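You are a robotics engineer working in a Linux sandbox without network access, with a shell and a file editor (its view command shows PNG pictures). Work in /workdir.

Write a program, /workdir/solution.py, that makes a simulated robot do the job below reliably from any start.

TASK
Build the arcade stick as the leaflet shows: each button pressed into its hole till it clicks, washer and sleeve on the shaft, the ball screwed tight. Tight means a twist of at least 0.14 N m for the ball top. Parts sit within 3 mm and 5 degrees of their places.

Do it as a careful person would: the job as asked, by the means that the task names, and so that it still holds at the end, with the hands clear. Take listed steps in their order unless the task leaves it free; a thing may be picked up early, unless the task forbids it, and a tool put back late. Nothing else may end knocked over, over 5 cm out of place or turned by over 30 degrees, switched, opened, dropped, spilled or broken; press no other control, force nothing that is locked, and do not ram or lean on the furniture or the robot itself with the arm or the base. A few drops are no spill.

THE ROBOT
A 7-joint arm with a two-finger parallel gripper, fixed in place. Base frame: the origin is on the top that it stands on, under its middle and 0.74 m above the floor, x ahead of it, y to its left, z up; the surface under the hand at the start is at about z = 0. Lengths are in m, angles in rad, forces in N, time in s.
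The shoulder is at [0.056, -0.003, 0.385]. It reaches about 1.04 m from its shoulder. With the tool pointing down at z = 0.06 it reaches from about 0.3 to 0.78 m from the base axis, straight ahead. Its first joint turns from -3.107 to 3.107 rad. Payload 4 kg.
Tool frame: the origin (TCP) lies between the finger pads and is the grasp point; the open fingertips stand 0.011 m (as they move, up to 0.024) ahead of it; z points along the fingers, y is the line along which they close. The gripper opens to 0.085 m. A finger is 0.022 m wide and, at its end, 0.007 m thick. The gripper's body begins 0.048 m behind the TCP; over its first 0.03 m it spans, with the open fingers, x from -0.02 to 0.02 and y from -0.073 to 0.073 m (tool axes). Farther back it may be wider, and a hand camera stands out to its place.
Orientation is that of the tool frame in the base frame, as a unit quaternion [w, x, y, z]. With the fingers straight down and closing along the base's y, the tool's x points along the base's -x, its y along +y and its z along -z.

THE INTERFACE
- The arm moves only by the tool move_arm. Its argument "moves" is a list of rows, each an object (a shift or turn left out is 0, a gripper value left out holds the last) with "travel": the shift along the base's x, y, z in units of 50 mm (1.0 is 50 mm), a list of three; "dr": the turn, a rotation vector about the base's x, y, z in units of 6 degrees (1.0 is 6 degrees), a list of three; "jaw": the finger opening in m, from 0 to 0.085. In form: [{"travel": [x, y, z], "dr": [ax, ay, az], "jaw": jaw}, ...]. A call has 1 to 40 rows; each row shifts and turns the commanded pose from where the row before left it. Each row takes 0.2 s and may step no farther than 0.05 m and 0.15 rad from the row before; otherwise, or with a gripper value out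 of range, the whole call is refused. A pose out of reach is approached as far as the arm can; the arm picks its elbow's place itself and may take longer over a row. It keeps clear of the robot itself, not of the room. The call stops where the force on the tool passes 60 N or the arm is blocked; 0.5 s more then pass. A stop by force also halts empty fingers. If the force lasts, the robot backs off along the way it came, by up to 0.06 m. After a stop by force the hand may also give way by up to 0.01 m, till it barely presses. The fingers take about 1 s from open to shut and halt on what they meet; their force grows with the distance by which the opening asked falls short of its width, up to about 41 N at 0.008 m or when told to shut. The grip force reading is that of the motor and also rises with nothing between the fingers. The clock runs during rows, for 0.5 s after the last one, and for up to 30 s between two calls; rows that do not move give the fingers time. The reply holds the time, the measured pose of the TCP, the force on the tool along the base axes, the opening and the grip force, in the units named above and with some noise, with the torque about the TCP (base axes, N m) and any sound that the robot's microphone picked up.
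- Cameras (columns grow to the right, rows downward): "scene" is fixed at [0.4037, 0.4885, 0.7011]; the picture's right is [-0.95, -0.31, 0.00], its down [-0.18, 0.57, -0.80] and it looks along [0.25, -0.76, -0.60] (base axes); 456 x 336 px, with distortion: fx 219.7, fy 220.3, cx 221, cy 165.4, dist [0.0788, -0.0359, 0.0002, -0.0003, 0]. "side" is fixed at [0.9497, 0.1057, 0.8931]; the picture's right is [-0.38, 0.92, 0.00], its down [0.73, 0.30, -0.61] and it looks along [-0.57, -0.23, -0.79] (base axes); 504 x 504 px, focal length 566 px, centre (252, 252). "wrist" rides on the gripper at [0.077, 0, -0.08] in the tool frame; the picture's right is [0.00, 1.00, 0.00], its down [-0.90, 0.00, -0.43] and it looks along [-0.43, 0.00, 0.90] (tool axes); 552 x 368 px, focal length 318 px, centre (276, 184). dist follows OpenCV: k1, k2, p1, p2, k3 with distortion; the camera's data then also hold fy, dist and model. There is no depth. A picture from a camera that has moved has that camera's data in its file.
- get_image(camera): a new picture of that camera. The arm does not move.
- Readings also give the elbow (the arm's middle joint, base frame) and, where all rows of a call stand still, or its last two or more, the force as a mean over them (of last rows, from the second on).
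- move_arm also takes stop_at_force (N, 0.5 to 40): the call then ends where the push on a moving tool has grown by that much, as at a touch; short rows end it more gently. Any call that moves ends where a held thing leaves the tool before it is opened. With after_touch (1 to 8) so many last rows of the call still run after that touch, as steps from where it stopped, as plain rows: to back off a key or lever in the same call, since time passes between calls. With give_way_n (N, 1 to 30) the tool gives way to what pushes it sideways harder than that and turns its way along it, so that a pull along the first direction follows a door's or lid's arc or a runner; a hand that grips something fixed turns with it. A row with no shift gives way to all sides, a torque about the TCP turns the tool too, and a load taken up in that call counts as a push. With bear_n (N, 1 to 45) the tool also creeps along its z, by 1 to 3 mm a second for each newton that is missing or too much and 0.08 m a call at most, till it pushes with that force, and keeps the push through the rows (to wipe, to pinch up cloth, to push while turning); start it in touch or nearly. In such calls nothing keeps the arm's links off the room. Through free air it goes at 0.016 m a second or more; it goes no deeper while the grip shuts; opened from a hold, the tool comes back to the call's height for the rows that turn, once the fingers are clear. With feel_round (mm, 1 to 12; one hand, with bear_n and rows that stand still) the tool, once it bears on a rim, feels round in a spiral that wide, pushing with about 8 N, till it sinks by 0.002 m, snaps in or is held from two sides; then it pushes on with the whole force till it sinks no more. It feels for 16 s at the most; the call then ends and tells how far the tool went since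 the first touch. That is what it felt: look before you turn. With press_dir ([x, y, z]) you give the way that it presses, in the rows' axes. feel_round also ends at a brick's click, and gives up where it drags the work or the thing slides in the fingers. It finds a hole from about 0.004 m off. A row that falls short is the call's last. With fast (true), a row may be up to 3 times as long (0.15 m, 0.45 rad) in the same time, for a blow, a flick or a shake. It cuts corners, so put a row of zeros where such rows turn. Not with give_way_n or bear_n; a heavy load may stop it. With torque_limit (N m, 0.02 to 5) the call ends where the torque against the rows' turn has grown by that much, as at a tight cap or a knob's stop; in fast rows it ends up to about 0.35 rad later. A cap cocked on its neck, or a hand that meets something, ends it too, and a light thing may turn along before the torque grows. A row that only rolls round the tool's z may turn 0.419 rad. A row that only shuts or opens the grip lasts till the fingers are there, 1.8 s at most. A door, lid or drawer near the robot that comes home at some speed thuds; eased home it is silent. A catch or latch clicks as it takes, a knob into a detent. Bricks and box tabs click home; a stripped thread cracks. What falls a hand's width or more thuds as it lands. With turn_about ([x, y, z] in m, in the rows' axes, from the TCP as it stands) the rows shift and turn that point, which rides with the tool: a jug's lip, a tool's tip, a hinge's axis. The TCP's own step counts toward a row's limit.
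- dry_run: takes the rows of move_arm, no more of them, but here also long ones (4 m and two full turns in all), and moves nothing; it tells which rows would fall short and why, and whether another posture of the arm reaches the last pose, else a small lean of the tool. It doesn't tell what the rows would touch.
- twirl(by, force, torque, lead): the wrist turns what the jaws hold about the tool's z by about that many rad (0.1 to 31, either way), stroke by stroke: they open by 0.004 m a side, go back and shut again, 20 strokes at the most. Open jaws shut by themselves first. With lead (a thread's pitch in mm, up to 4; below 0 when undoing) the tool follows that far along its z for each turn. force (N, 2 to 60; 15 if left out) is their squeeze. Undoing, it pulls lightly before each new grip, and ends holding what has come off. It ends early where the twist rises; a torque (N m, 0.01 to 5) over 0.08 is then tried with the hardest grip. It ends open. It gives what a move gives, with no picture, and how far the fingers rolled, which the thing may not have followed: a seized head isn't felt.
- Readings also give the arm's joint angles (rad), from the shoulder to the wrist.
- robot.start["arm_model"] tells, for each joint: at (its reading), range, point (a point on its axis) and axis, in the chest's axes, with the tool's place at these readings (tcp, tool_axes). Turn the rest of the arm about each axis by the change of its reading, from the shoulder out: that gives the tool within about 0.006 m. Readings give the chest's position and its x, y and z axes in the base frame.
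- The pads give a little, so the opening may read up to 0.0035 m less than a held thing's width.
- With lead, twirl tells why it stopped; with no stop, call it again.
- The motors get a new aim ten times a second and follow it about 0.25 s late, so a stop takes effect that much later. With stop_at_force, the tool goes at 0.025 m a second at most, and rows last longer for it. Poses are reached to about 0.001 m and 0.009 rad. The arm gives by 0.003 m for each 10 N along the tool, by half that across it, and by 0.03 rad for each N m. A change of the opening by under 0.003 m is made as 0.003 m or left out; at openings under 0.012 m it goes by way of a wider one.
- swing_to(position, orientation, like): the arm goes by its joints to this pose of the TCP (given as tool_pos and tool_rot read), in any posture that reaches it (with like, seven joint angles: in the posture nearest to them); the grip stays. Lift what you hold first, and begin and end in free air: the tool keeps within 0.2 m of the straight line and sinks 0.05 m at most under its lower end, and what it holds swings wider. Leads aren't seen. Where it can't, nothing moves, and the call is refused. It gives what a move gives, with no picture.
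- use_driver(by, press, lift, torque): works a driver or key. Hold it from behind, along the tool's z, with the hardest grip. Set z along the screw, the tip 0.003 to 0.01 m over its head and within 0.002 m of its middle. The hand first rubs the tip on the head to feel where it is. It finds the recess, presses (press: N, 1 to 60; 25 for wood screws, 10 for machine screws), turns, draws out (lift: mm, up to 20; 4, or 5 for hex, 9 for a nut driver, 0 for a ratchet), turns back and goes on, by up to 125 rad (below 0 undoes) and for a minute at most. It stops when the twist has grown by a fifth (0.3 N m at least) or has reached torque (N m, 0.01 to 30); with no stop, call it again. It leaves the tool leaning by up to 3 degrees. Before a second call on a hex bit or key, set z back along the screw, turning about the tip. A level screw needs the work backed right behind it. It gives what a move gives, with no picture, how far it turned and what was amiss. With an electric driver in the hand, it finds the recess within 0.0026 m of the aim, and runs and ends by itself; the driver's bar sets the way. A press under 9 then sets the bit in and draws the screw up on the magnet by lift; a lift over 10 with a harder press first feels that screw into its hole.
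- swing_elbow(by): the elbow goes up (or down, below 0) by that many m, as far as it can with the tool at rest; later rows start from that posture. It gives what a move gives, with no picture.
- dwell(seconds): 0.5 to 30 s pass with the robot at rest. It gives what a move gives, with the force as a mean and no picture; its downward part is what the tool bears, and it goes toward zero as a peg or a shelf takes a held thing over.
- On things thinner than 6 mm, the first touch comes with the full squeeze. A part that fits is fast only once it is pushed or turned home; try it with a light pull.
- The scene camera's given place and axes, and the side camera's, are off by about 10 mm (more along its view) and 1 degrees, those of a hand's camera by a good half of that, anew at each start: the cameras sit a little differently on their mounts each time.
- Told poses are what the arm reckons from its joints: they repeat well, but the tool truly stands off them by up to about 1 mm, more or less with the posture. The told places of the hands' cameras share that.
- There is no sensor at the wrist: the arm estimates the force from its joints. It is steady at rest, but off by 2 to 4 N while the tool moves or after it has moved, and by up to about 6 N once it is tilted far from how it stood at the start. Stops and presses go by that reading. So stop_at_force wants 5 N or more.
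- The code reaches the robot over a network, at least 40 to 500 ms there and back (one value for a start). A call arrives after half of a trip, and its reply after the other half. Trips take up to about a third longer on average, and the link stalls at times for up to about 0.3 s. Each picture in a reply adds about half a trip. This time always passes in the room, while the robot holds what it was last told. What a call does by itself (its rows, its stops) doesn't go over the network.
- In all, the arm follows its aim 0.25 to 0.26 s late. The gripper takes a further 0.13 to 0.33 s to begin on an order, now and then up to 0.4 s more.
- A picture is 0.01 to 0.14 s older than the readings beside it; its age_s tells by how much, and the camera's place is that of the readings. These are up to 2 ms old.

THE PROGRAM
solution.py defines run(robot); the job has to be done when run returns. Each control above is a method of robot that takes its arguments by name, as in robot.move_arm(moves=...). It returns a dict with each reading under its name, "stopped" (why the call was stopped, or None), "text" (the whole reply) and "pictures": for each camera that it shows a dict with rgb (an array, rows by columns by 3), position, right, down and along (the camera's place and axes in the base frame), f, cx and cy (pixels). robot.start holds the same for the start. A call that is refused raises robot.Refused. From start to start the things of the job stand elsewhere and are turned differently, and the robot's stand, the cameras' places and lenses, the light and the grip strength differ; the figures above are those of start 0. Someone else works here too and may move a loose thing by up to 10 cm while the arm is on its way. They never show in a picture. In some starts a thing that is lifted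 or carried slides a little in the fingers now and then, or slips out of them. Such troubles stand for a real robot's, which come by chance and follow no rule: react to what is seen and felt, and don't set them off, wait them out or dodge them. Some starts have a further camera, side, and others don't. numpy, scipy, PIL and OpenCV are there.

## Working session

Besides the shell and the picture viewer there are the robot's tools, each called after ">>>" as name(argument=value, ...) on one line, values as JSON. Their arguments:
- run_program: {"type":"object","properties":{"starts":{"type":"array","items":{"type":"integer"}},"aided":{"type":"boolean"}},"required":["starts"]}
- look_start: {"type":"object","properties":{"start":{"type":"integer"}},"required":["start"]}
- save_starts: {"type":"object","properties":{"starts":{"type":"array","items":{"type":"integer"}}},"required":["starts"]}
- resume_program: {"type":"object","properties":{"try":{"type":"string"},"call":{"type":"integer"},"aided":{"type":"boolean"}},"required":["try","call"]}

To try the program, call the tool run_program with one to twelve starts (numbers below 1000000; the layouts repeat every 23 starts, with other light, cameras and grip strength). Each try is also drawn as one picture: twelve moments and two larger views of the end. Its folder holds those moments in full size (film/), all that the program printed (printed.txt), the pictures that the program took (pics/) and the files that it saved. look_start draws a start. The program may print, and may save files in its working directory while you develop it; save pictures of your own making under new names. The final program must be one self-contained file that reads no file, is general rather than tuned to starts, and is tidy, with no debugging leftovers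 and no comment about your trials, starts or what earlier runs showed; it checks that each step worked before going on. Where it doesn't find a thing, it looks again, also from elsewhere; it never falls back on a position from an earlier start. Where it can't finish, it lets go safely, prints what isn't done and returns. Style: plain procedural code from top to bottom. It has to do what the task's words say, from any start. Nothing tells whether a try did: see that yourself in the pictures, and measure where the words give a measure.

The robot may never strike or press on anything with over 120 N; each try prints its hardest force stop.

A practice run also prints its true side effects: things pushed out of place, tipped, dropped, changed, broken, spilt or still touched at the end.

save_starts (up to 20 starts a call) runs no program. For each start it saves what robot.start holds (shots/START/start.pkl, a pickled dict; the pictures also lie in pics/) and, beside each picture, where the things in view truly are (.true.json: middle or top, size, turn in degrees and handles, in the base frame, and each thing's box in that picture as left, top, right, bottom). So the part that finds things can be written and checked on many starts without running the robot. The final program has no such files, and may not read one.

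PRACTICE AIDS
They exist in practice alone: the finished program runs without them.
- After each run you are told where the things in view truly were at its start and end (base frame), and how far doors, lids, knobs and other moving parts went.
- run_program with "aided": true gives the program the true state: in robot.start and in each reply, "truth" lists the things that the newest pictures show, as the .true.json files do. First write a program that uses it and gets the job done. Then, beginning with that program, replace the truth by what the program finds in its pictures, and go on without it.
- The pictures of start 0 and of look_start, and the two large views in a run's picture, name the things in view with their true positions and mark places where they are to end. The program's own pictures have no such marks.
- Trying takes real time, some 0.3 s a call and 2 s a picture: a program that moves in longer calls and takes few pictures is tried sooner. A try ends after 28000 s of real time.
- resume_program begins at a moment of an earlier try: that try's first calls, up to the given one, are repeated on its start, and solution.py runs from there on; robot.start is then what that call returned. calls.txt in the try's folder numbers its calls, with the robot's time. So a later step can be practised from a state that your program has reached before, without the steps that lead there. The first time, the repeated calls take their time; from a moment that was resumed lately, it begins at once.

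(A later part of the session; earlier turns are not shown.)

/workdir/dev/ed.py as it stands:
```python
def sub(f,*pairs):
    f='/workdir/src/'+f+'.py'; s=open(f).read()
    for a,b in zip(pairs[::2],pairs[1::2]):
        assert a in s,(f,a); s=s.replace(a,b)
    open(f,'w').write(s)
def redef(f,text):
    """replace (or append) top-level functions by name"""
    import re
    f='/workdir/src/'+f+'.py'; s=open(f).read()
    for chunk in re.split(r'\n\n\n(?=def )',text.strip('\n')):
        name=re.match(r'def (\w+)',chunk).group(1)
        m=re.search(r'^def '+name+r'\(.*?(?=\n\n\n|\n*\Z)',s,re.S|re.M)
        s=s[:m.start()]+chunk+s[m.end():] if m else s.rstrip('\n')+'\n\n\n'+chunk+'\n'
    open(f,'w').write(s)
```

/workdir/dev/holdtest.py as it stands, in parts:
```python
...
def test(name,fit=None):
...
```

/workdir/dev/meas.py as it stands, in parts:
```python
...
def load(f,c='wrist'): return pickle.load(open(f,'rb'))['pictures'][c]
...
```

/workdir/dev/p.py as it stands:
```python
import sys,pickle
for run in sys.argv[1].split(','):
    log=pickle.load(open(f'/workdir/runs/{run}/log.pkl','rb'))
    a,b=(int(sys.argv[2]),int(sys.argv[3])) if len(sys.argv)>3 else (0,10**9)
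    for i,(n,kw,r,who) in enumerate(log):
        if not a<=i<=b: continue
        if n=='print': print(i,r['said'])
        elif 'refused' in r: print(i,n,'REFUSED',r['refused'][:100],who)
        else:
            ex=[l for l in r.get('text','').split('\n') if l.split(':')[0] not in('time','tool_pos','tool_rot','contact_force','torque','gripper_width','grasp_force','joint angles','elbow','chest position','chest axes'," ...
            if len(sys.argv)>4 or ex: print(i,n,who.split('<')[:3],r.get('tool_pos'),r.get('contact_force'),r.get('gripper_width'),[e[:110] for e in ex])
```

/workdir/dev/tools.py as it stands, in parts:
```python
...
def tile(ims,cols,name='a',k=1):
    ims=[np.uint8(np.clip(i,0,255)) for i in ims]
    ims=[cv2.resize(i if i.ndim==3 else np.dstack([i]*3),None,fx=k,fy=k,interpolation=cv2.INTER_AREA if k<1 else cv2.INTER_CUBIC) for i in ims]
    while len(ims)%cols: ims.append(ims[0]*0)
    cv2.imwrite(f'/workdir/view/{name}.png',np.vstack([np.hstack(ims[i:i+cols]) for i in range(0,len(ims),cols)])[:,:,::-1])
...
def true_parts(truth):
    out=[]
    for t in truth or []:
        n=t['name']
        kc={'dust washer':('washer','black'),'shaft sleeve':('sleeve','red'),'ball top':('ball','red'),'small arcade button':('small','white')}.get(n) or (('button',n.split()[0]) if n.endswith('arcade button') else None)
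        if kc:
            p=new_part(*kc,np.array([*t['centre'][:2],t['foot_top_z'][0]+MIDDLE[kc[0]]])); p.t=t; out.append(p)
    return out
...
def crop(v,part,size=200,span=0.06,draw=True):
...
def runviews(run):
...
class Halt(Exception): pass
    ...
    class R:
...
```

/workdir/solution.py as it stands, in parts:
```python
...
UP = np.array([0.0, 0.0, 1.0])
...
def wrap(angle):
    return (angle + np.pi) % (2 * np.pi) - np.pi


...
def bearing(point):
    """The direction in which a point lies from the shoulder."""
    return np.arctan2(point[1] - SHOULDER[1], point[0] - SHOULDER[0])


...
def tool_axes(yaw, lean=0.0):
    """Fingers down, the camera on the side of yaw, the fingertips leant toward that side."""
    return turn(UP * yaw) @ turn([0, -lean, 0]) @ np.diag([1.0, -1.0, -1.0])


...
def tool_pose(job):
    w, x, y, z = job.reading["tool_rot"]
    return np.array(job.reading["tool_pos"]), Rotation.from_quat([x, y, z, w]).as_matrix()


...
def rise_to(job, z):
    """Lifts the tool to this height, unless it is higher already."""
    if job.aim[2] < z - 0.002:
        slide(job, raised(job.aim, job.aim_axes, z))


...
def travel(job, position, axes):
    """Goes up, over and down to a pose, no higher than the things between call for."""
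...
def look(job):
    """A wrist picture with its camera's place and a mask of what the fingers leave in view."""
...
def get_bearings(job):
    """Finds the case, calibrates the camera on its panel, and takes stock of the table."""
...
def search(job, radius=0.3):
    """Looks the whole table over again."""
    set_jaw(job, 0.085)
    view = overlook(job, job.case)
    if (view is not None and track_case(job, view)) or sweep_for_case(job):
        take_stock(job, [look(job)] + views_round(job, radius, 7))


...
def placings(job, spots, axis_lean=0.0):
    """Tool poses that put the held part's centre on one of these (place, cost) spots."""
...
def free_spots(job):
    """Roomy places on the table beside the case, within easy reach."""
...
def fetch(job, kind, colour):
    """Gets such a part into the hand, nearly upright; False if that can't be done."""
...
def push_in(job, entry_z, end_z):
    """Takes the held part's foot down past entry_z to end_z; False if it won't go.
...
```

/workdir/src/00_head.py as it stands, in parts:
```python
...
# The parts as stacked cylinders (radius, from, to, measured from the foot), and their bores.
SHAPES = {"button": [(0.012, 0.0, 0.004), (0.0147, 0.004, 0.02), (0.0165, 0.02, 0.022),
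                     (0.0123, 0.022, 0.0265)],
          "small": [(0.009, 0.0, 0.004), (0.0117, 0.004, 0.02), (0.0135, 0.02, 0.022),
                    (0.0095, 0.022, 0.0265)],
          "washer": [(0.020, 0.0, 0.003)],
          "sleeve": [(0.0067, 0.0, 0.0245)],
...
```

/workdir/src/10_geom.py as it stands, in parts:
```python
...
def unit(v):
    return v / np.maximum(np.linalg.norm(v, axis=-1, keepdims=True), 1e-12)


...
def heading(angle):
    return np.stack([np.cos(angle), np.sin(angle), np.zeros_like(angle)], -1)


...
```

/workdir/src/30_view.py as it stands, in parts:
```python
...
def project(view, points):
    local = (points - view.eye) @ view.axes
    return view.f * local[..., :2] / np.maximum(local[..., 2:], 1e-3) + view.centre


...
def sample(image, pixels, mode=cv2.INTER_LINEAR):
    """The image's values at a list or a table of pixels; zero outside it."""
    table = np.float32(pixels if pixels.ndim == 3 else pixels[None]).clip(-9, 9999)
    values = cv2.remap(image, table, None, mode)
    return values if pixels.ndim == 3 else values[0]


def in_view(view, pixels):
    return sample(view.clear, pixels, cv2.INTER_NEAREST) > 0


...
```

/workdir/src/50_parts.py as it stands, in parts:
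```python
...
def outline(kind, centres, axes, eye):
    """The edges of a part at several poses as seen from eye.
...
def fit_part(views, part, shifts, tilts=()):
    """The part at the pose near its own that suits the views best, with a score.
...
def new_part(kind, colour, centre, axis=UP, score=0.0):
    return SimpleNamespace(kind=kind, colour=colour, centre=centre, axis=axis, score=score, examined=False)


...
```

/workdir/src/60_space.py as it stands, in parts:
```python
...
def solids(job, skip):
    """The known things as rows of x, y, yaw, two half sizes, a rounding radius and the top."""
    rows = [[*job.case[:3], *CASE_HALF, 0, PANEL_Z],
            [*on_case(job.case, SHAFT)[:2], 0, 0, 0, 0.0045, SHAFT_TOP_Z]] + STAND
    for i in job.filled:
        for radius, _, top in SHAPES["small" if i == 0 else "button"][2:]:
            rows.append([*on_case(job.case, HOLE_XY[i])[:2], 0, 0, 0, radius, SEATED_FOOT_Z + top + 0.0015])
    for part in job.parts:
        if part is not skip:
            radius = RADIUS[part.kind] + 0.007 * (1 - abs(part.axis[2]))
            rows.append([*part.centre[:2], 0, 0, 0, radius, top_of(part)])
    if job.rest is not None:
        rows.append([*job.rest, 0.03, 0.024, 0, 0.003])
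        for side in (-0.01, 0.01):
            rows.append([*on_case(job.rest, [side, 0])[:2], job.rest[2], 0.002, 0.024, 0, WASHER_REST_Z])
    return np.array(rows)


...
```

View /workdir/view/a.png

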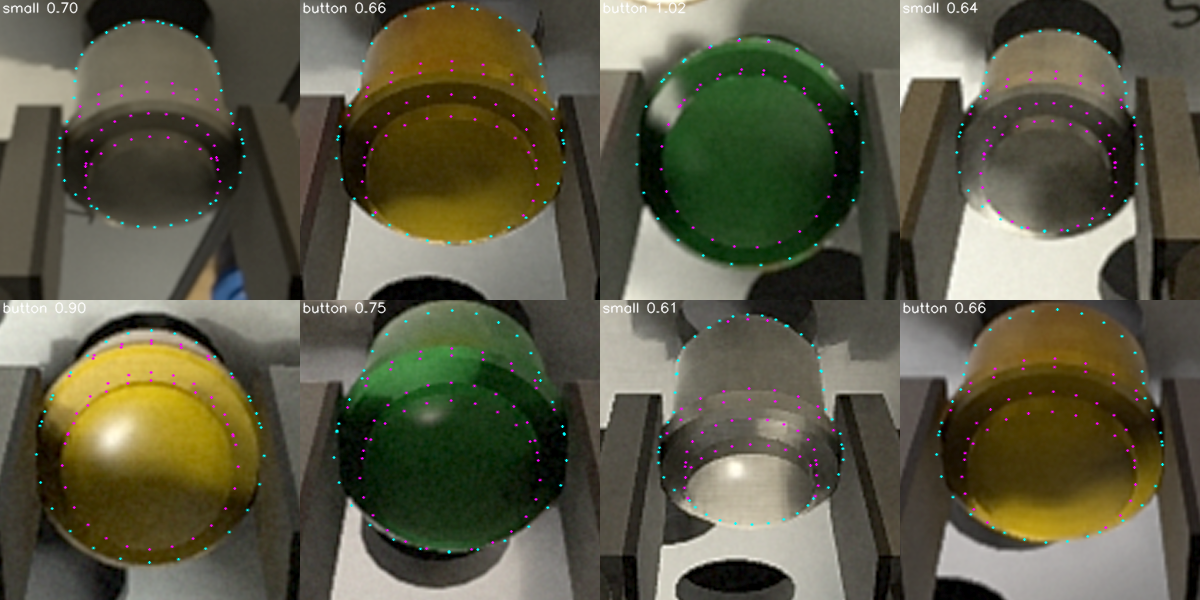

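```bash
cd /workdir/dev; cat > t.py <<'EOF'
from holdtest import *
from scipy.optimize import minimize
def edge(v,p):
    P,N,o,i=outline(p.kind,p.centre[None],p.axis[None],v.eye); px=project(v,P); a=1.2*unit(project(v,P+1e-4*N)-px)
    c=np.linalg.norm(sample(v.relief,px-a)-sample(v.relief,px+a),axis=-1); e=c/(c+.15); w=(o+i)*in_view(v,px+1.5*a)
    return ((e-.25)*w).sum()/.2
for kind,dr in (('button',0),('small',3)):
    W=[v for v in V if v.job.held.kind==kind][::3 if kind=='button' else 1]
    x=np.array([14.7-dr,4,22,12.3-dr,23.6,26.5])
    def setshape(x): SHAPES[kind]=(np.array([(12-dr,0,.3),(x[0],x[1],20),(16.5-dr,20,x[2]),(x[3],x[4],x[5])])/1000).tolist()
    for it in range(4):
        setshape(x)
        F=[fit_part([v],new_part(kind,v.job.held.colour,v.true),.0007*np.eye(3)) for v in W]
        for k in range(len(x)):
            g=np.arange(-1.5,1.51,.25); sc=[]
            for d in g:
                y=x.copy(); y[k]+=d; setshape(y); sc.append(np.mean([edge(v,f) for v,f in zip(W,F)]))
            x[k]+=g[np.argmax(sc)]
        E=np.array([(f.centre-v.true)@v.Q*1000 for v,f in zip(W,F)]); print(kind,x,np.mean([f.score for f in F]),max(sc),E.mean(0),E.std(0))
test('fit')
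test('fitz',lambda v,e,R:fit_part([v],e,R.T*[[.0015],[.001],[.001]]))
W=[v for v in V if v.near and v.k in (0,2,3)]
tile([crop(v,fit_part([v],new_part(v.job.held.kind,v.job.held.colour,v.true),.0007*np.eye(3)),300,.045) for v in W[::4][:8]],4)
EOF
python t.py
```

```text
button [14.95  4.   22.5  12.3  24.1  26.5 ] 0.7991064 0.41581672 [-0.556   0.026   0.5441] [0.5566 0.4885 0.6778]
button [14.95  4.   22.5  12.3  24.1  26.5 ] 0.8040396 0.42613286 [-0.5694  0.0122  0.1711] [0.5993 0.5072 0.721 ]
button [14.95  4.   22.5  12.3  24.1  26.5 ] 0.8040396 0.42613286 [-0.5694  0.0122  0.1711] [0.5993 0.5072 0.721 ]
button [14.95  4.   22.5  12.3  24.1  26.5 ] 0.8040396 0.42613286 [-0.5694  0.0122  0.1711] [0.5993 0.5072 0.721 ]
small [11.7   4.   23.    9.05 24.1  26.5 ] 0.66762435 0.3403183 [0.2033 0.1152 0.7119] [0.8624 0.7886 0.5933]
small [11.45  4.   23.    9.05 24.1  27.  ] 0.7276317 0.37453324 [0.3968 0.136  0.7025] [0.5391 0.7987 0.4817]
small [11.45  4.   23.    9.05 24.35 27.  ] 0.73889893 0.386481 [0.579  0.0707 0.7412] [0.6401 0.811  0.5214]
small [11.45  4.   23.    9.05 24.35 27.  ] 0.740184 0.38657048 [0.5955 0.0839 0.7389] [0.6304 0.8359 0.5239]
fit big far 74 mean [-0.26 -0.04  0.68] sd [0.71 0.62 0.87] score 0.73
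fit big near 75 mean [-0.24 -0.13 -0.13] sd [0.73 0.67 0.81] score 0.77
fit   lean<0 13 mean [-0.56  0.   -0.53] sd [0.65 0.85 0.56] score 0.72
fit small far 10 mean [-0.48  0.21 -0.3 ] sd [0.98 0.92 0.87] score 0.64
fit small near 10 mean [-0.22 -0.04 -0.64] sd [0.35 0.68 0.78] score 0.70
fitz big far 74 mean [-1.47 -0.1  -0.89] sd [0.96 0.57 1.02] score 0.79
fitz big near 75 mean [-0.87 -0.15 -0.88] sd [0.89 0.63 0.98] score 0.79
fitz   lean<0 13 mean [-1.73 -0.16 -1.58] sd [0.76 0.81 0.71] score 0.76
fitz small far 10 mean [-0.69  0.18 -0.45] sd [0.82 0.89 1.38] score 0.66
fitz small near 10 mean [-0.55 -0.04 -0.88] sd [0.65 0.69 0.96] score 0.71
```

View /workdir/view/a.png

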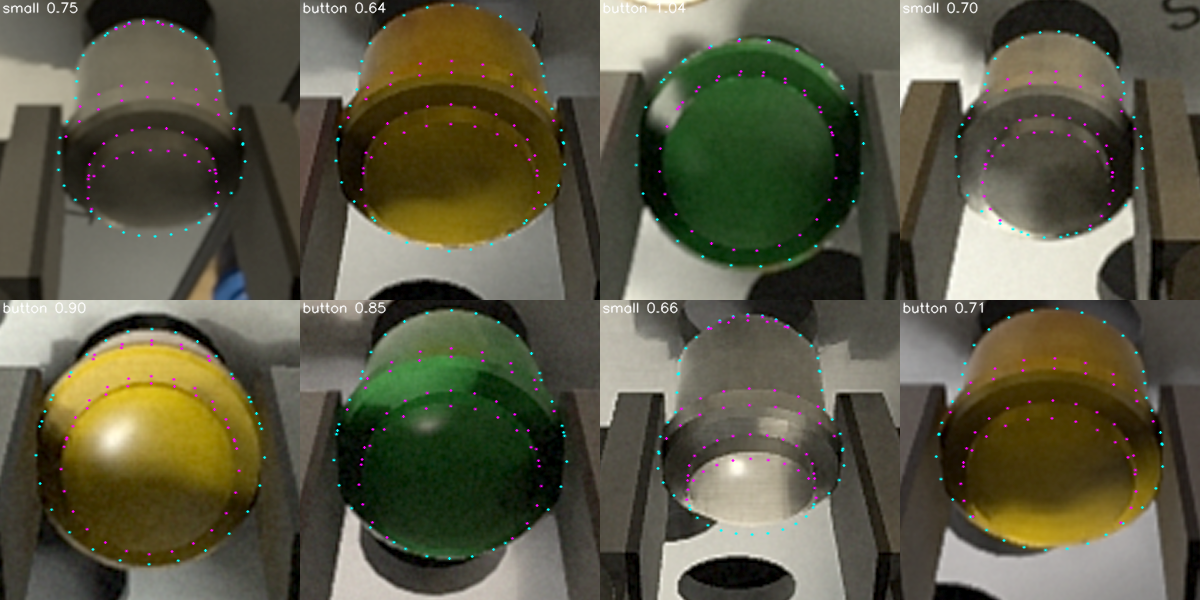

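```bash
cd /workdir/dev; sed -i 's/x=np.array(\[14.7-dr,4,22,12.3-dr,23.6,26.5\])/x=np.array([14.7-dr,4,22.5,12.3-dr,24,26.5,15-dr])/; s/(x\[3\],x\[4\],x\[5\])\]/(x[6],x[4]-.3,x[4]),(x[3],x[4],x[5])]/; s/^tile.*//' t.py; python t.py
```

```text
button [14.7   4.   22.75 12.05 24.   26.75 15.25] 0.80701554 0.5778304 [-0.1375  0.0023  0.5739] [0.6457 0.4631 0.6947]
button [14.7   4.   23.   12.05 24.   27.   15.5 ] 0.84374624 0.62383795 [-0.1545 -0.0145  0.3771] [0.623  0.4956 0.7348]
button [14.7   4.   23.   12.05 24.   27.   15.5 ] 0.86072975 0.62628603 [-0.369  -0.0285  0.0239] [0.6226 0.4788 0.8151]
button [14.7   4.   23.   12.05 24.   27.   15.5 ] 0.86072975 0.62628603 [-0.369  -0.0285  0.0239] [0.6226 0.4788 0.8151]
small [11.45  3.75 23.    8.8  23.75 26.75 12.25] 0.68758583 0.4587807 [0.3503 0.0619 0.6967] [0.6893 0.7802 0.4658]
small [11.45  3.75 23.    8.8  24.   26.75 12.25] 0.738916 0.48629874 [0.5113 0.0512 0.7778] [0.6533 0.8037 0.4567]
small [11.45  4.   23.    8.8  24.   26.75 12.25] 0.7424933 0.49155778 [0.5258 0.0788 0.741 ] [0.6272 0.7966 0.5049]
small [11.45  4.   23.    8.8  24.   26.75 12.25] 0.73961854 0.49275023 [0.5976 0.0738 0.7686] [0.6686 0.8072 0.496 ]
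fit big far 74 mean [ 0.07 -0.    0.68] sd [1.01 0.8  0.87] score 0.66
fit big near 75 mean [ 0.12 -0.21 -0.11] sd [0.91 0.79 0.82] score 0.70
fit   lean<0 13 mean [-0.63 -0.06 -0.49] sd [0.61 0.79 0.55] score 0.78
fit small far 10 mean [-0.69  0.08 -0.22] sd [0.85 0.9  0.86] score 0.66
fit small near 10 mean [-0.25  0.03 -0.63] sd [0.4  0.82 0.76] score 0.72
fitz big far 74 mean [-1.45 -0.07 -1.71] sd [1.13 0.61 1.82] score 0.78
fitz big near 75 mean [-0.97 -0.09 -1.92] sd [0.92 0.68 1.28] score 0.77
fitz   lean<0 13 mean [-1.22 -0.07 -1.  ] sd [0.86 0.8  0.61] score 0.80
fitz small far 10 mean [-0.01 -0.    0.23] sd [1.06 0.92 1.11] score 0.68
fitz small near 10 mean [-0.33  0.   -0.68] sd [0.44 0.79 0.69] score 0.72
```

```bash
cd /workdir/dev; cat > t.py <<'EOF'
from holdtest import *
for name,f in (('a',lambda d:[(12-d,0,.3),(14.7-d,4,20),(16.5-d,20,23),(15.4-d,23.7,24),(12-d,24,27)]),('b',lambda d:[(12-d,0,.3),(14.6-d,4,20),(16.5-d,20,23),(15.4-d,23.7,24),(12-d,24,27),(7-d/2,28,28.3)])):
    for kind,d in (('button',0),('small',3)): SHAPES[kind]=(np.array(f(d))/1000).tolist()
    test(name)
    test(name+'z',lambda v,e,R:fit_part([v],e,R.T*[[.001],[.0007],[.0005]]))
EOF
python t.py
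```

```text
a big far 74 mean [-0.12 -0.05  0.69] sd [0.71 0.62 0.87] score 0.84
a big near 75 mean [-0.21 -0.12 -0.1 ] sd [0.81 0.65 0.81] score 0.84
a   lean<0 13 mean [-0.94 -0.13 -0.41] sd [0.68 0.67 0.55] score 0.82
a small far 10 mean [-0.91  0.23 -0.18] sd [0.83 0.87 0.84] score 0.68
a small near 10 mean [-0.49  0.01 -0.58] sd [0.43 0.79 0.76] score 0.74
az big far 74 mean [-0.49 -0.07  0.2 ] sd [0.68 0.62 0.85] score 0.86
az big near 75 mean [-0.44 -0.15 -0.33] sd [0.81 0.62 0.83] score 0.84
az   lean<0 13 mean [-1.2  -0.18 -0.53] sd [0.7  0.71 0.61] score 0.81
az small far 10 mean [-0.51  0.15  0.24] sd [0.76 0.89 0.91] score 0.71
az small near 10 mean [-0.66 -0.02 -0.62] sd [0.47 0.82 0.68] score 0.73
b big far 74 mean [-0.11 -0.03  0.69] sd [0.71 0.63 0.87] score 0.80
b big near 75 mean [-0.22 -0.13 -0.1 ] sd [0.84 0.62 0.81] score 0.79
b   lean<0 13 mean [-0.96 -0.1  -0.4 ] sd [0.67 0.7  0.56] score 0.78
b small far 10 mean [-0.9   0.23 -0.19] sd [0.85 0.87 0.84] score 0.64
b small near 10 mean [-0.45 -0.02 -0.59] sd [0.44 0.79 0.76] score 0.69
bz big far 74 mean [-0.46 -0.06  0.22] sd [0.68 0.62 0.85] score 0.82
bz big near 75 mean [-0.42 -0.15 -0.33] sd [0.8  0.61 0.83] score 0.79
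bz   lean<0 13 mean [-1.17 -0.21 -0.54] sd [0.71 0.69 0.65] score 0.78
bz small far 10 mean [-0.46  0.11  0.27] sd [0.72 0.9  0.91] score 0.67
bz small near 10 mean [-0.66  0.01 -0.63] sd [0.49 0.86 0.7 ] score 0.68
```

```bash
cd /workdir/dev; python - <<'EOF'
from ed import *
import re
s=open('../src/00_head.py').read()
a=s.index('SHAPES = {'); b=s.index('          "washer": [(0.020')
s=s[:a]+'''BUTTON = np.array([(0.012, 0.0, 0.0003), (0.0147, 0.004, 0.02), (0.0165, 0.02, 0.023),
                   (0.0154, 0.0237, 0.024), (0.012, 0.024, 0.027)])
SHAPES = {"button": BUTTON,
          "small": BUTTON - [0.003, 0, 0],
'''+s[b:]
open('../src/00_head.py','w').write(s)
sub('60_space','"button"][2:]','"button"][2::2]')
EOF
cat > t.py <<'EOF'
from tools import *
ims=[]
for run in ('015_start9','015_start10','015_start13','015_start16','014_start4','014_start7'):
    log,get=runviews(run); best=None
    for i,l in enumerate(log):
        if l[0]!='get_image': continue
        for t in l[2]['truth']:
            if 'leaflet' in t['name']:
                p=l[2]['pictures']['wrist']; d=np.array(t['centre'])-p['position']; c=unit(d)@p['along']; n=heading(np.radians(t['yaw'])+np.pi/2)
                s=abs(unit(d)@n)/np.linalg.norm(d)*(c>.85)
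                if best is None or s>best[0]: best=(s,i,t)
    if best is None: continue
    v=get(best[1]); ims.append(crop(v,new_part('ball','red',np.array(best[2]['centre'])),380,.3,False))
print(best[2]); tile(ims,3)
EOF
python t.py; ls ../view | head -50
```

```text
{'name': 'arcade stick leaflet', 'centre': [0.051, -0.73, 0.133], 'size': [0.42, 0.193, 0.265], 'yaw': 135.0, 'tilt': 0, 'foot_top_z': [0.0, 0.265]}
a.png
b.png
scene0.png
scene1.png
scene2.png
scene3.png
side0.png
side1.png
side2.png
side3.png
wrist0.png
wrist1.png
wrist2.png
wrist3.png
```

View /workdir/view/a.png

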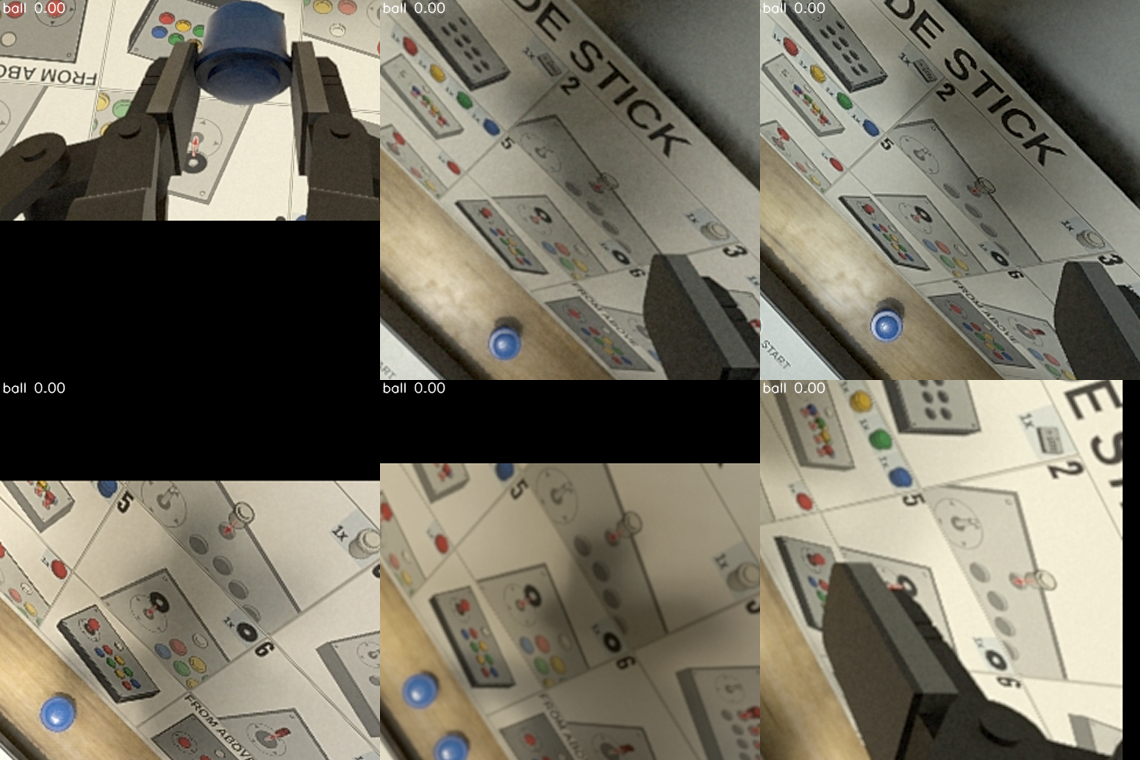

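```bash
cd /workdir
cat > dev/exp.py <<'EOF'


def run(robot):
    job = SimpleNamespace(robot=robot, reading=robot.start, mount=np.zeros(6), gain=np.ones(3), case=None,
                          filled=set(), parts=[], rest=None, free=None, room=None, held=None, stale=False,
                          failed=[], offsets=[])
    job.aim, job.aim_axes = tool_pose(job)
    get_bearings(job)
    for kind,col,z,v in [("ball","red",.08,0),("ball","red",.13,.5),("ball","red",.13,.9),("ball","red",.13,.3),("sleeve","red",.13,.5),("sleeve","red",.13,.9),("washer","black",.13,.5),("washer","black",.13,.5)]:
        print("STEP",kind)
        if not fetch(job,kind,col): print("NOTE no fetch"); continue
        rise_to(job,z)
        d=unit((free_spots(job)[0][0]-job.aim)*[1,1,0])*v
        rows=[{"travel":d.tolist()} for _ in range(3)]; rows[0]["jaw"]=0.07
        job.reading=robot.move_arm(moves=rows); job.aim,job.aim_axes=tool_pose(job); job.held=None
        print("NOTE dropped",kind,job.aim,d)
        search(job)
        for p in job.parts:
            if p.kind==kind=="ball":
                for r in (-2,0,2):
                    travel(job,p.centre+UP*.08,tool_axes(bearing(p.centre)+r)); look(job)
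EOF
cat src/*.py dev/exp.py dev/wrap.py > solution.py
```

```text
(no output)
```

>>> run_program(starts=[13,1], aided=true)

```text
start 13: the program ran to its end; ended at 1220 s after 601 calls; force stops 0; side effects: stick ball on the floor; picture: runs/016_start13/film.png
truly, at the start (base frame, m): arcade stick case middle [0.539, -0.247, 0.047], turned 178.0 degrees; dust washer middle [0.776, -0.374, 0.016], turned -78.0 degrees; shaft sleeve middle [0.732, -0.21, 0.012], turned 119.0 degrees; red arcade button middle [0.465, -0.077, 0.014], turned -100.0 degrees; yellow arcade button middle [0.683, -0.399, 0.014], turned -66.0 degrees; green arcade button middle [0.33, -0.128, 0.014], turned 175.0 degrees; blue arcade button middle [0.45, -0.398, 0.014], turned -106.0 degrees; blue arcade button middle [0.252, -0.386, 0.014], turned 103.0 degrees; green arcade button middle [0.564, -0.026, 0.014], turned 40.0 degrees; yellow arcade button middle [0.325, -0.21, 0.014], turned -25.0 degrees; red arcade button middle [0.661, -0.081, 0.014], turned -149.0 degrees; small arcade button middle [0.245, -0.244, 0.014], turned 50.0 degrees; ball top middle [0.655, -0.012, 0.016], turned -95.0 degrees; black lotion pump middle [0.183, -0.315, 0.111], slid to -0.0 (shut 0.0, open 0.006); teal cover middle [0.2, -0.22, 0.014], turned -90.0 degrees; black lotion top middle [0.183, -0.32, 0.053], turned 90.0 degrees
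truly, at the end (base frame, m): arcade stick case middle [0.539, -0.247, 0.047], turned 178.0 degrees; dust washer middle [0.711, -0.37, 0.002], turned -83.0 degrees; shaft sleeve middle [0.706, -0.25, 0.007], turned 0.0 degrees; red arcade button middle [0.465, -0.077, 0.014], turned -100.0 degrees; yellow arcade button middle [0.683, -0.399, 0.014], turned -66.0 degrees; green arcade button middle [0.33, -0.128, 0.014], turned 175.0 degrees; blue arcade button middle [0.45, -0.398, 0.014], turned -106.0 degrees; blue arcade button middle [0.252, -0.386, 0.014], turned 103.0 degrees; green arcade button middle [0.564, -0.026, 0.014], turned 40.0 degrees; yellow arcade button middle [0.325, -0.21, 0.014], turned -25.0 degrees; red arcade button middle [0.661, -0.081, 0.014], turned -149.0 degrees; small arcade button middle [0.245, -0.244, 0.014], turned 50.0 degrees; ball top middle [0.848, 0.106, -0.723], turned 2.0 degrees; black lotion pump middle [0.183, -0.315, 0.111], slid to -0.0 (shut 0.0, open 0.006); black lotion top middle [0.183, -0.32, 0.053], turned 90.0 degrees; red mist button middle [0.135, -0.32, 0.111], slid to -0.0 (shut 0.0, open 0.005)
truly, parts that move: black lotion pump slides from 0 (shut) to 6 (open) mm: -0 at the start, -0 to -0 on the way, -0 at the end; red mist button slides from 0 (shut) to 5 (open) mm: -0 at the start, -0 to -0 on the way, -0 at the end; teal mist button slides from 0 (shut) to 5 (open) mm: -0 at the start, -0 to -0 on the way, -0 at the end; long pump slides from 0 (shut) to 20 (open) mm: -0 at the start, -0 to -0 on the way, -0 at the end
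NOTE no fetch

start 1: the program ran to its end; ended at 672 s after 350 calls; force stops 0; side effects: none; picture: runs/016_start1/film.png
truly, at the start (base frame, m): arcade stick case middle [0.541, 0.192, 0.047], turned -133.0 degrees; dust washer middle [0.767, 0.369, 0.016], turned -56.0 degrees; shaft sleeve middle [0.592, 0.401, 0.012], turned 23.0 degrees; red arcade button middle [0.366, 0.08, 0.014], turned -1.0 degrees; yellow arcade button middle [0.671, 0.386, 0.014], turned 40.0 degrees; green arcade button middle [0.546, -0.008, 0.014], turned 135.0 degrees; blue arcade button middle [0.481, -0.05, 0.014], turned -116.0 degrees; blue arcade button middle [0.394, 0.303, 0.014], turned -45.0 degrees; green arcade button middle [0.617, 0.461, 0.014], turned 176.0 degrees; yellow arcade button middle [0.3, 0.245, 0.014], turned -114.0 degrees; red arcade button middle [0.399, -0.03, 0.014], turned 130.0 degrees; small arcade button middle [0.428, 0.039, 0.014], turned -174.0 degrees; ball top middle [0.819, 0.236, 0.016], turned -80.0 degrees; black lotion pump middle [0.352, -0.093, 0.111], slid to -0.0 (shut 0.0, open 0.006); arcade stick leaflet middle [0.749, -0.036, 0.133], turned -135.0 degrees; black lotion top middle [0.356, -0.097, 0.053], turned 135.0 degrees
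truly, at the end (base frame, m): arcade stick case middle [0.541, 0.192, 0.047], turned -133.0 degrees; dust washer middle [0.799, 0.284, 0.002], turned 75.0 degrees; shaft sleeve middle [0.481, 0.419, 0.012], turned 72.0 degrees; red arcade button middle [0.366, 0.08, 0.014], turned -1.0 degrees; yellow arcade button middle [0.671, 0.386, 0.014], turned 40.0 degrees; green arcade button middle [0.546, -0.008, 0.014], turned 135.0 degrees; blue arcade button middle [0.481, -0.05, 0.014], turned -116.0 degrees; blue arcade button middle [0.392, 0.303, 0.014], turned -47.0 degrees; green arcade button middle [0.617, 0.461, 0.014], turned 176.0 degrees; yellow arcade button middle [0.3, 0.245, 0.014], turned -114.0 degrees; red arcade button middle [0.399, -0.03, 0.014], turned 130.0 degrees; small arcade button middle [0.428, 0.039, 0.014], turned -174.0 degrees; ball top middle [0.416, 0.517, 0.016], turned -117.0 degrees; arcade stick leaflet middle [0.749, -0.036, 0.133], turned -135.0 degrees
truly, parts that move: black lotion pump slides from 0 (shut) to 6 (open) mm: -0 at the start, -0 to -0 on the way, -0 at the end; red mist button slides from 0 (shut) to 5 (open) mm: -0 at the start, -0 to -0 on the way, -0 at the end
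NOTE dropped washer [0.768  0.2499 0.1303] [-0.25402007 -0.4306667  -0.        ]
```

```bash
cd /workdir/dev; cat > drops.py <<'EOF'
# where each dropped part came to rest
import sys,pickle,glob,numpy as np
for d in sorted(glob.glob(f'/workdir/runs/{sys.argv[1]}*')):
    log=pickle.load(open(d+'/log.pkl','rb')); print(d.split('/')[-1]); last={}
    for i,(n,kw,r,who) in enumerate(log):
        if n=='print' and r['said'].startswith(('NOTE','LOST')): print(' ',i,r['said'][:60])
        if n=='get_image' and 'overlook' in who:
            for t in r['truth']:
                if t['name'] in('ball top','shaft sleeve','dust washer'):
                    k=(t['centre'],t['tilt'])
                    if last.setdefault(t['name'],k)!=k: print('     ',i,t['name'],k); last[t['name']]=k
EOF
python drops.py 016
```

```text
016_start1
  64 NOTE dropped ball [0.509  0.4146 0.079 ] [-0.  0. -0.]
      67 ball top ([0.433, 0.267, 0.016], 100)
  99 NOTE dropped ball [0.4488 0.3381 0.1294] [ 0.1105859   0.487
      102 ball top ([0.453, 0.329, 0.016], 122)
  134 NOTE dropped ball [0.4649 0.4639 0.1297] [ 0.0873788   0.895
      137 ball top ([0.46, 0.465, 0.016], 122)
  169 NOTE dropped ball [0.4911 0.432  0.1297] [ 0.21247443 -0.211
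      172 ball top ([0.416, 0.517, 0.016], 122)
  204 NOTE dropped sleeve [0.5157 0.414  0.1302] [-0.4932057   0.0
      207 shaft sleeve ([0.57, 0.405, 0.012], 0)
  239 NOTE dropped sleeve [0.4355 0.4281 0.1301] [-0.88591334  0.1
      242 shaft sleeve ([0.481, 0.419, 0.012], 0)
  277 NOTE dropped washer [0.7432 0.2961 0.1298] [-0.11983747 -0.4
      281 dust washer ([0.797, 0.313, 0.002], 0)
  311 LOST washer 0.0
      317 dust washer ([0.787, 0.318, 0.002], 0)
  346 LOST washer 0.0
      352 dust washer ([0.815, 0.314, 0.002], 0)
  384 NOTE dropped washer [0.768  0.2499 0.1303] [-0.25402007 -0.4
      388 dust washer ([0.799, 0.284, 0.002], 0)
016_start13
  47 NOTE dropped ball [ 0.6563 -0.0125  0.0801] [ 0. -0. -0.]
      50 ball top ([0.848, 0.106, -0.723], 62)
  172 NOTE no fetch
  293 NOTE no fetch
  414 NOTE no fetch
  431 NOTE dropped sleeve [ 0.7259 -0.1346  0.1295] [-0.03124439  
      435 shaft sleeve ([0.706, -0.25, 0.007], 90)
  572 NOTE no fetch
  601 NOTE dropped washer [ 0.6975 -0.3641  0.1304] [-0.4957286   
      606 dust washer ([0.711, -0.37, 0.002], 180)
  701 NOTE no fetch
```

```bash
cd /workdir/dev; cat > t.py <<'EOF'
from tools import *
log,get=runviews('016_start1'); ims=[]
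for i in range(30,200):
    if log[i][0]=='get_image' and 'overlook' not in log[i][3] and 'search' not in log[i][3]:
        v=get(i); P=[p for p in true_parts(v.truth) if p.kind=='ball']
        if P and np.linalg.norm(P[0].centre-v.eye)<.25:
            p=P[0]; p.centre=np.array(p.t['centre']); p.score=p.t['tilt']; p.kind=str(i); ims.append(crop(v,p,160,.05,False))
tile(ims[:21],7)
EOF
python t.py; python p.py 016_start1 296 385 | cut -c1-140;  python p.py 016_start13 450 480 | cut -c1-140; python p.py 016_start13 620 650 | cut -c1-140
```

```text
298 STEP washer
302 grasp [ 0.29  1.44  0.    0.53 -0.36  0.92  1.  ] lean 0.4 doubt 0.021
304 seen black washer [0.7947 0.3134 0.0015] [0. 0. 1.] 0.93
307 seen black washer [0.795  0.314  0.0015] [0. 0. 1.] 0.95
311 LOST washer 0.0
337 grasp [ 0.28  1.49  0.    0.4  -0.39  1.06 -1.97] lean -0.4 doubt 0.028
339 seen black washer [0.7834 0.3193 0.0015] [0. 0. 1.] 0.95
342 seen black washer [0.7854 0.3169 0.0015] [0. 0. 1.] 0.97
346 LOST washer 0.0
372 grasp [ 0.49  1.45  0.    0.5   0.3   0.88 -0.77] lean 0.4 doubt 0.02
374 seen black washer [0.8128 0.3149 0.0015] [0. 0. 1.] 1.03
377 seen black washer [0.8124 0.3141 0.0015] [0. 0. 1.] 1.0
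383 move_arm ['run', 'run', ''] [0.768, 0.2499, 0.1303] [-0.9, -2.1, -1.2] 0.0707 ['heard: thud']
384 NOTE dropped washer [0.768  0.2499 0.1303] [-0.25402007 -0.4306667  -0.        ]
452 STEP sleeve
456 grasp [-0.35  1.48  0.    0.36  0.03  1.4   0.33] lean -0.1 doubt 0.129
458 seen red sleeve [ 0.7049 -0.2504  0.0067] [-0.02  1.    0.  ] 0.89
464 grasp [-0.72  1.    0.    2.31  0.97  0.39 -0.28] lean -0.5 doubt 0.018
466 seen red sleeve [ 0.1301 -0.1982  0.0123] [0. 0. 1.] 0.45
623 STEP washer
```

View /workdir/view/a.png

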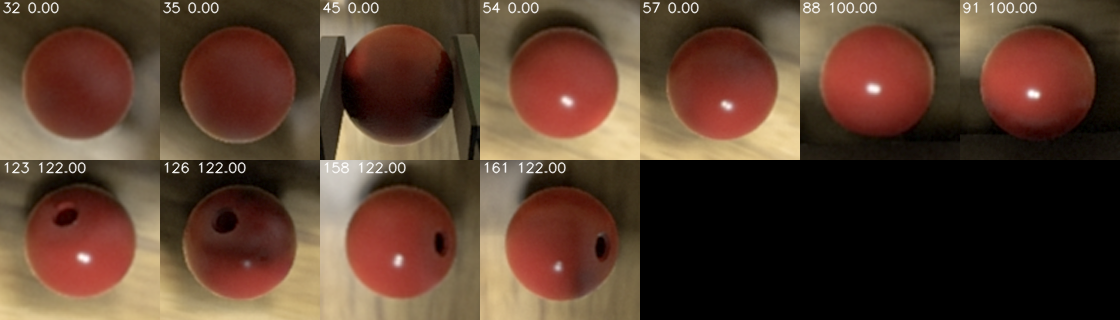

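```bash
cd /workdir/dev; cat > t.py <<'EOF'
from tools import *
log,get=runviews('016_start13'); ims=[]; im2=[]
for i in range(603,623):
    if log[i][0]=='get_image':
        v=get(i); P=[p for p in true_parts(v.truth) if p.kind=='washer']
        if P and in_view(v,project(v,P[0].centre[None]))[0]:
            p=P[0]; p.centre=np.array(p.t['centre']); p=fit_part([v],p,.001*np.eye(3)[:2]); ims.append(crop(v,p,180,.16,False)); v.raw=np.uint8(np.dstack([v.tint['black'],v.table,v.table*0])*255); im2.append(crop(v,p,180,.16,False))
tile(ims+im2,len(ims))
EOF
python t.py
```

```text
(no output)
```

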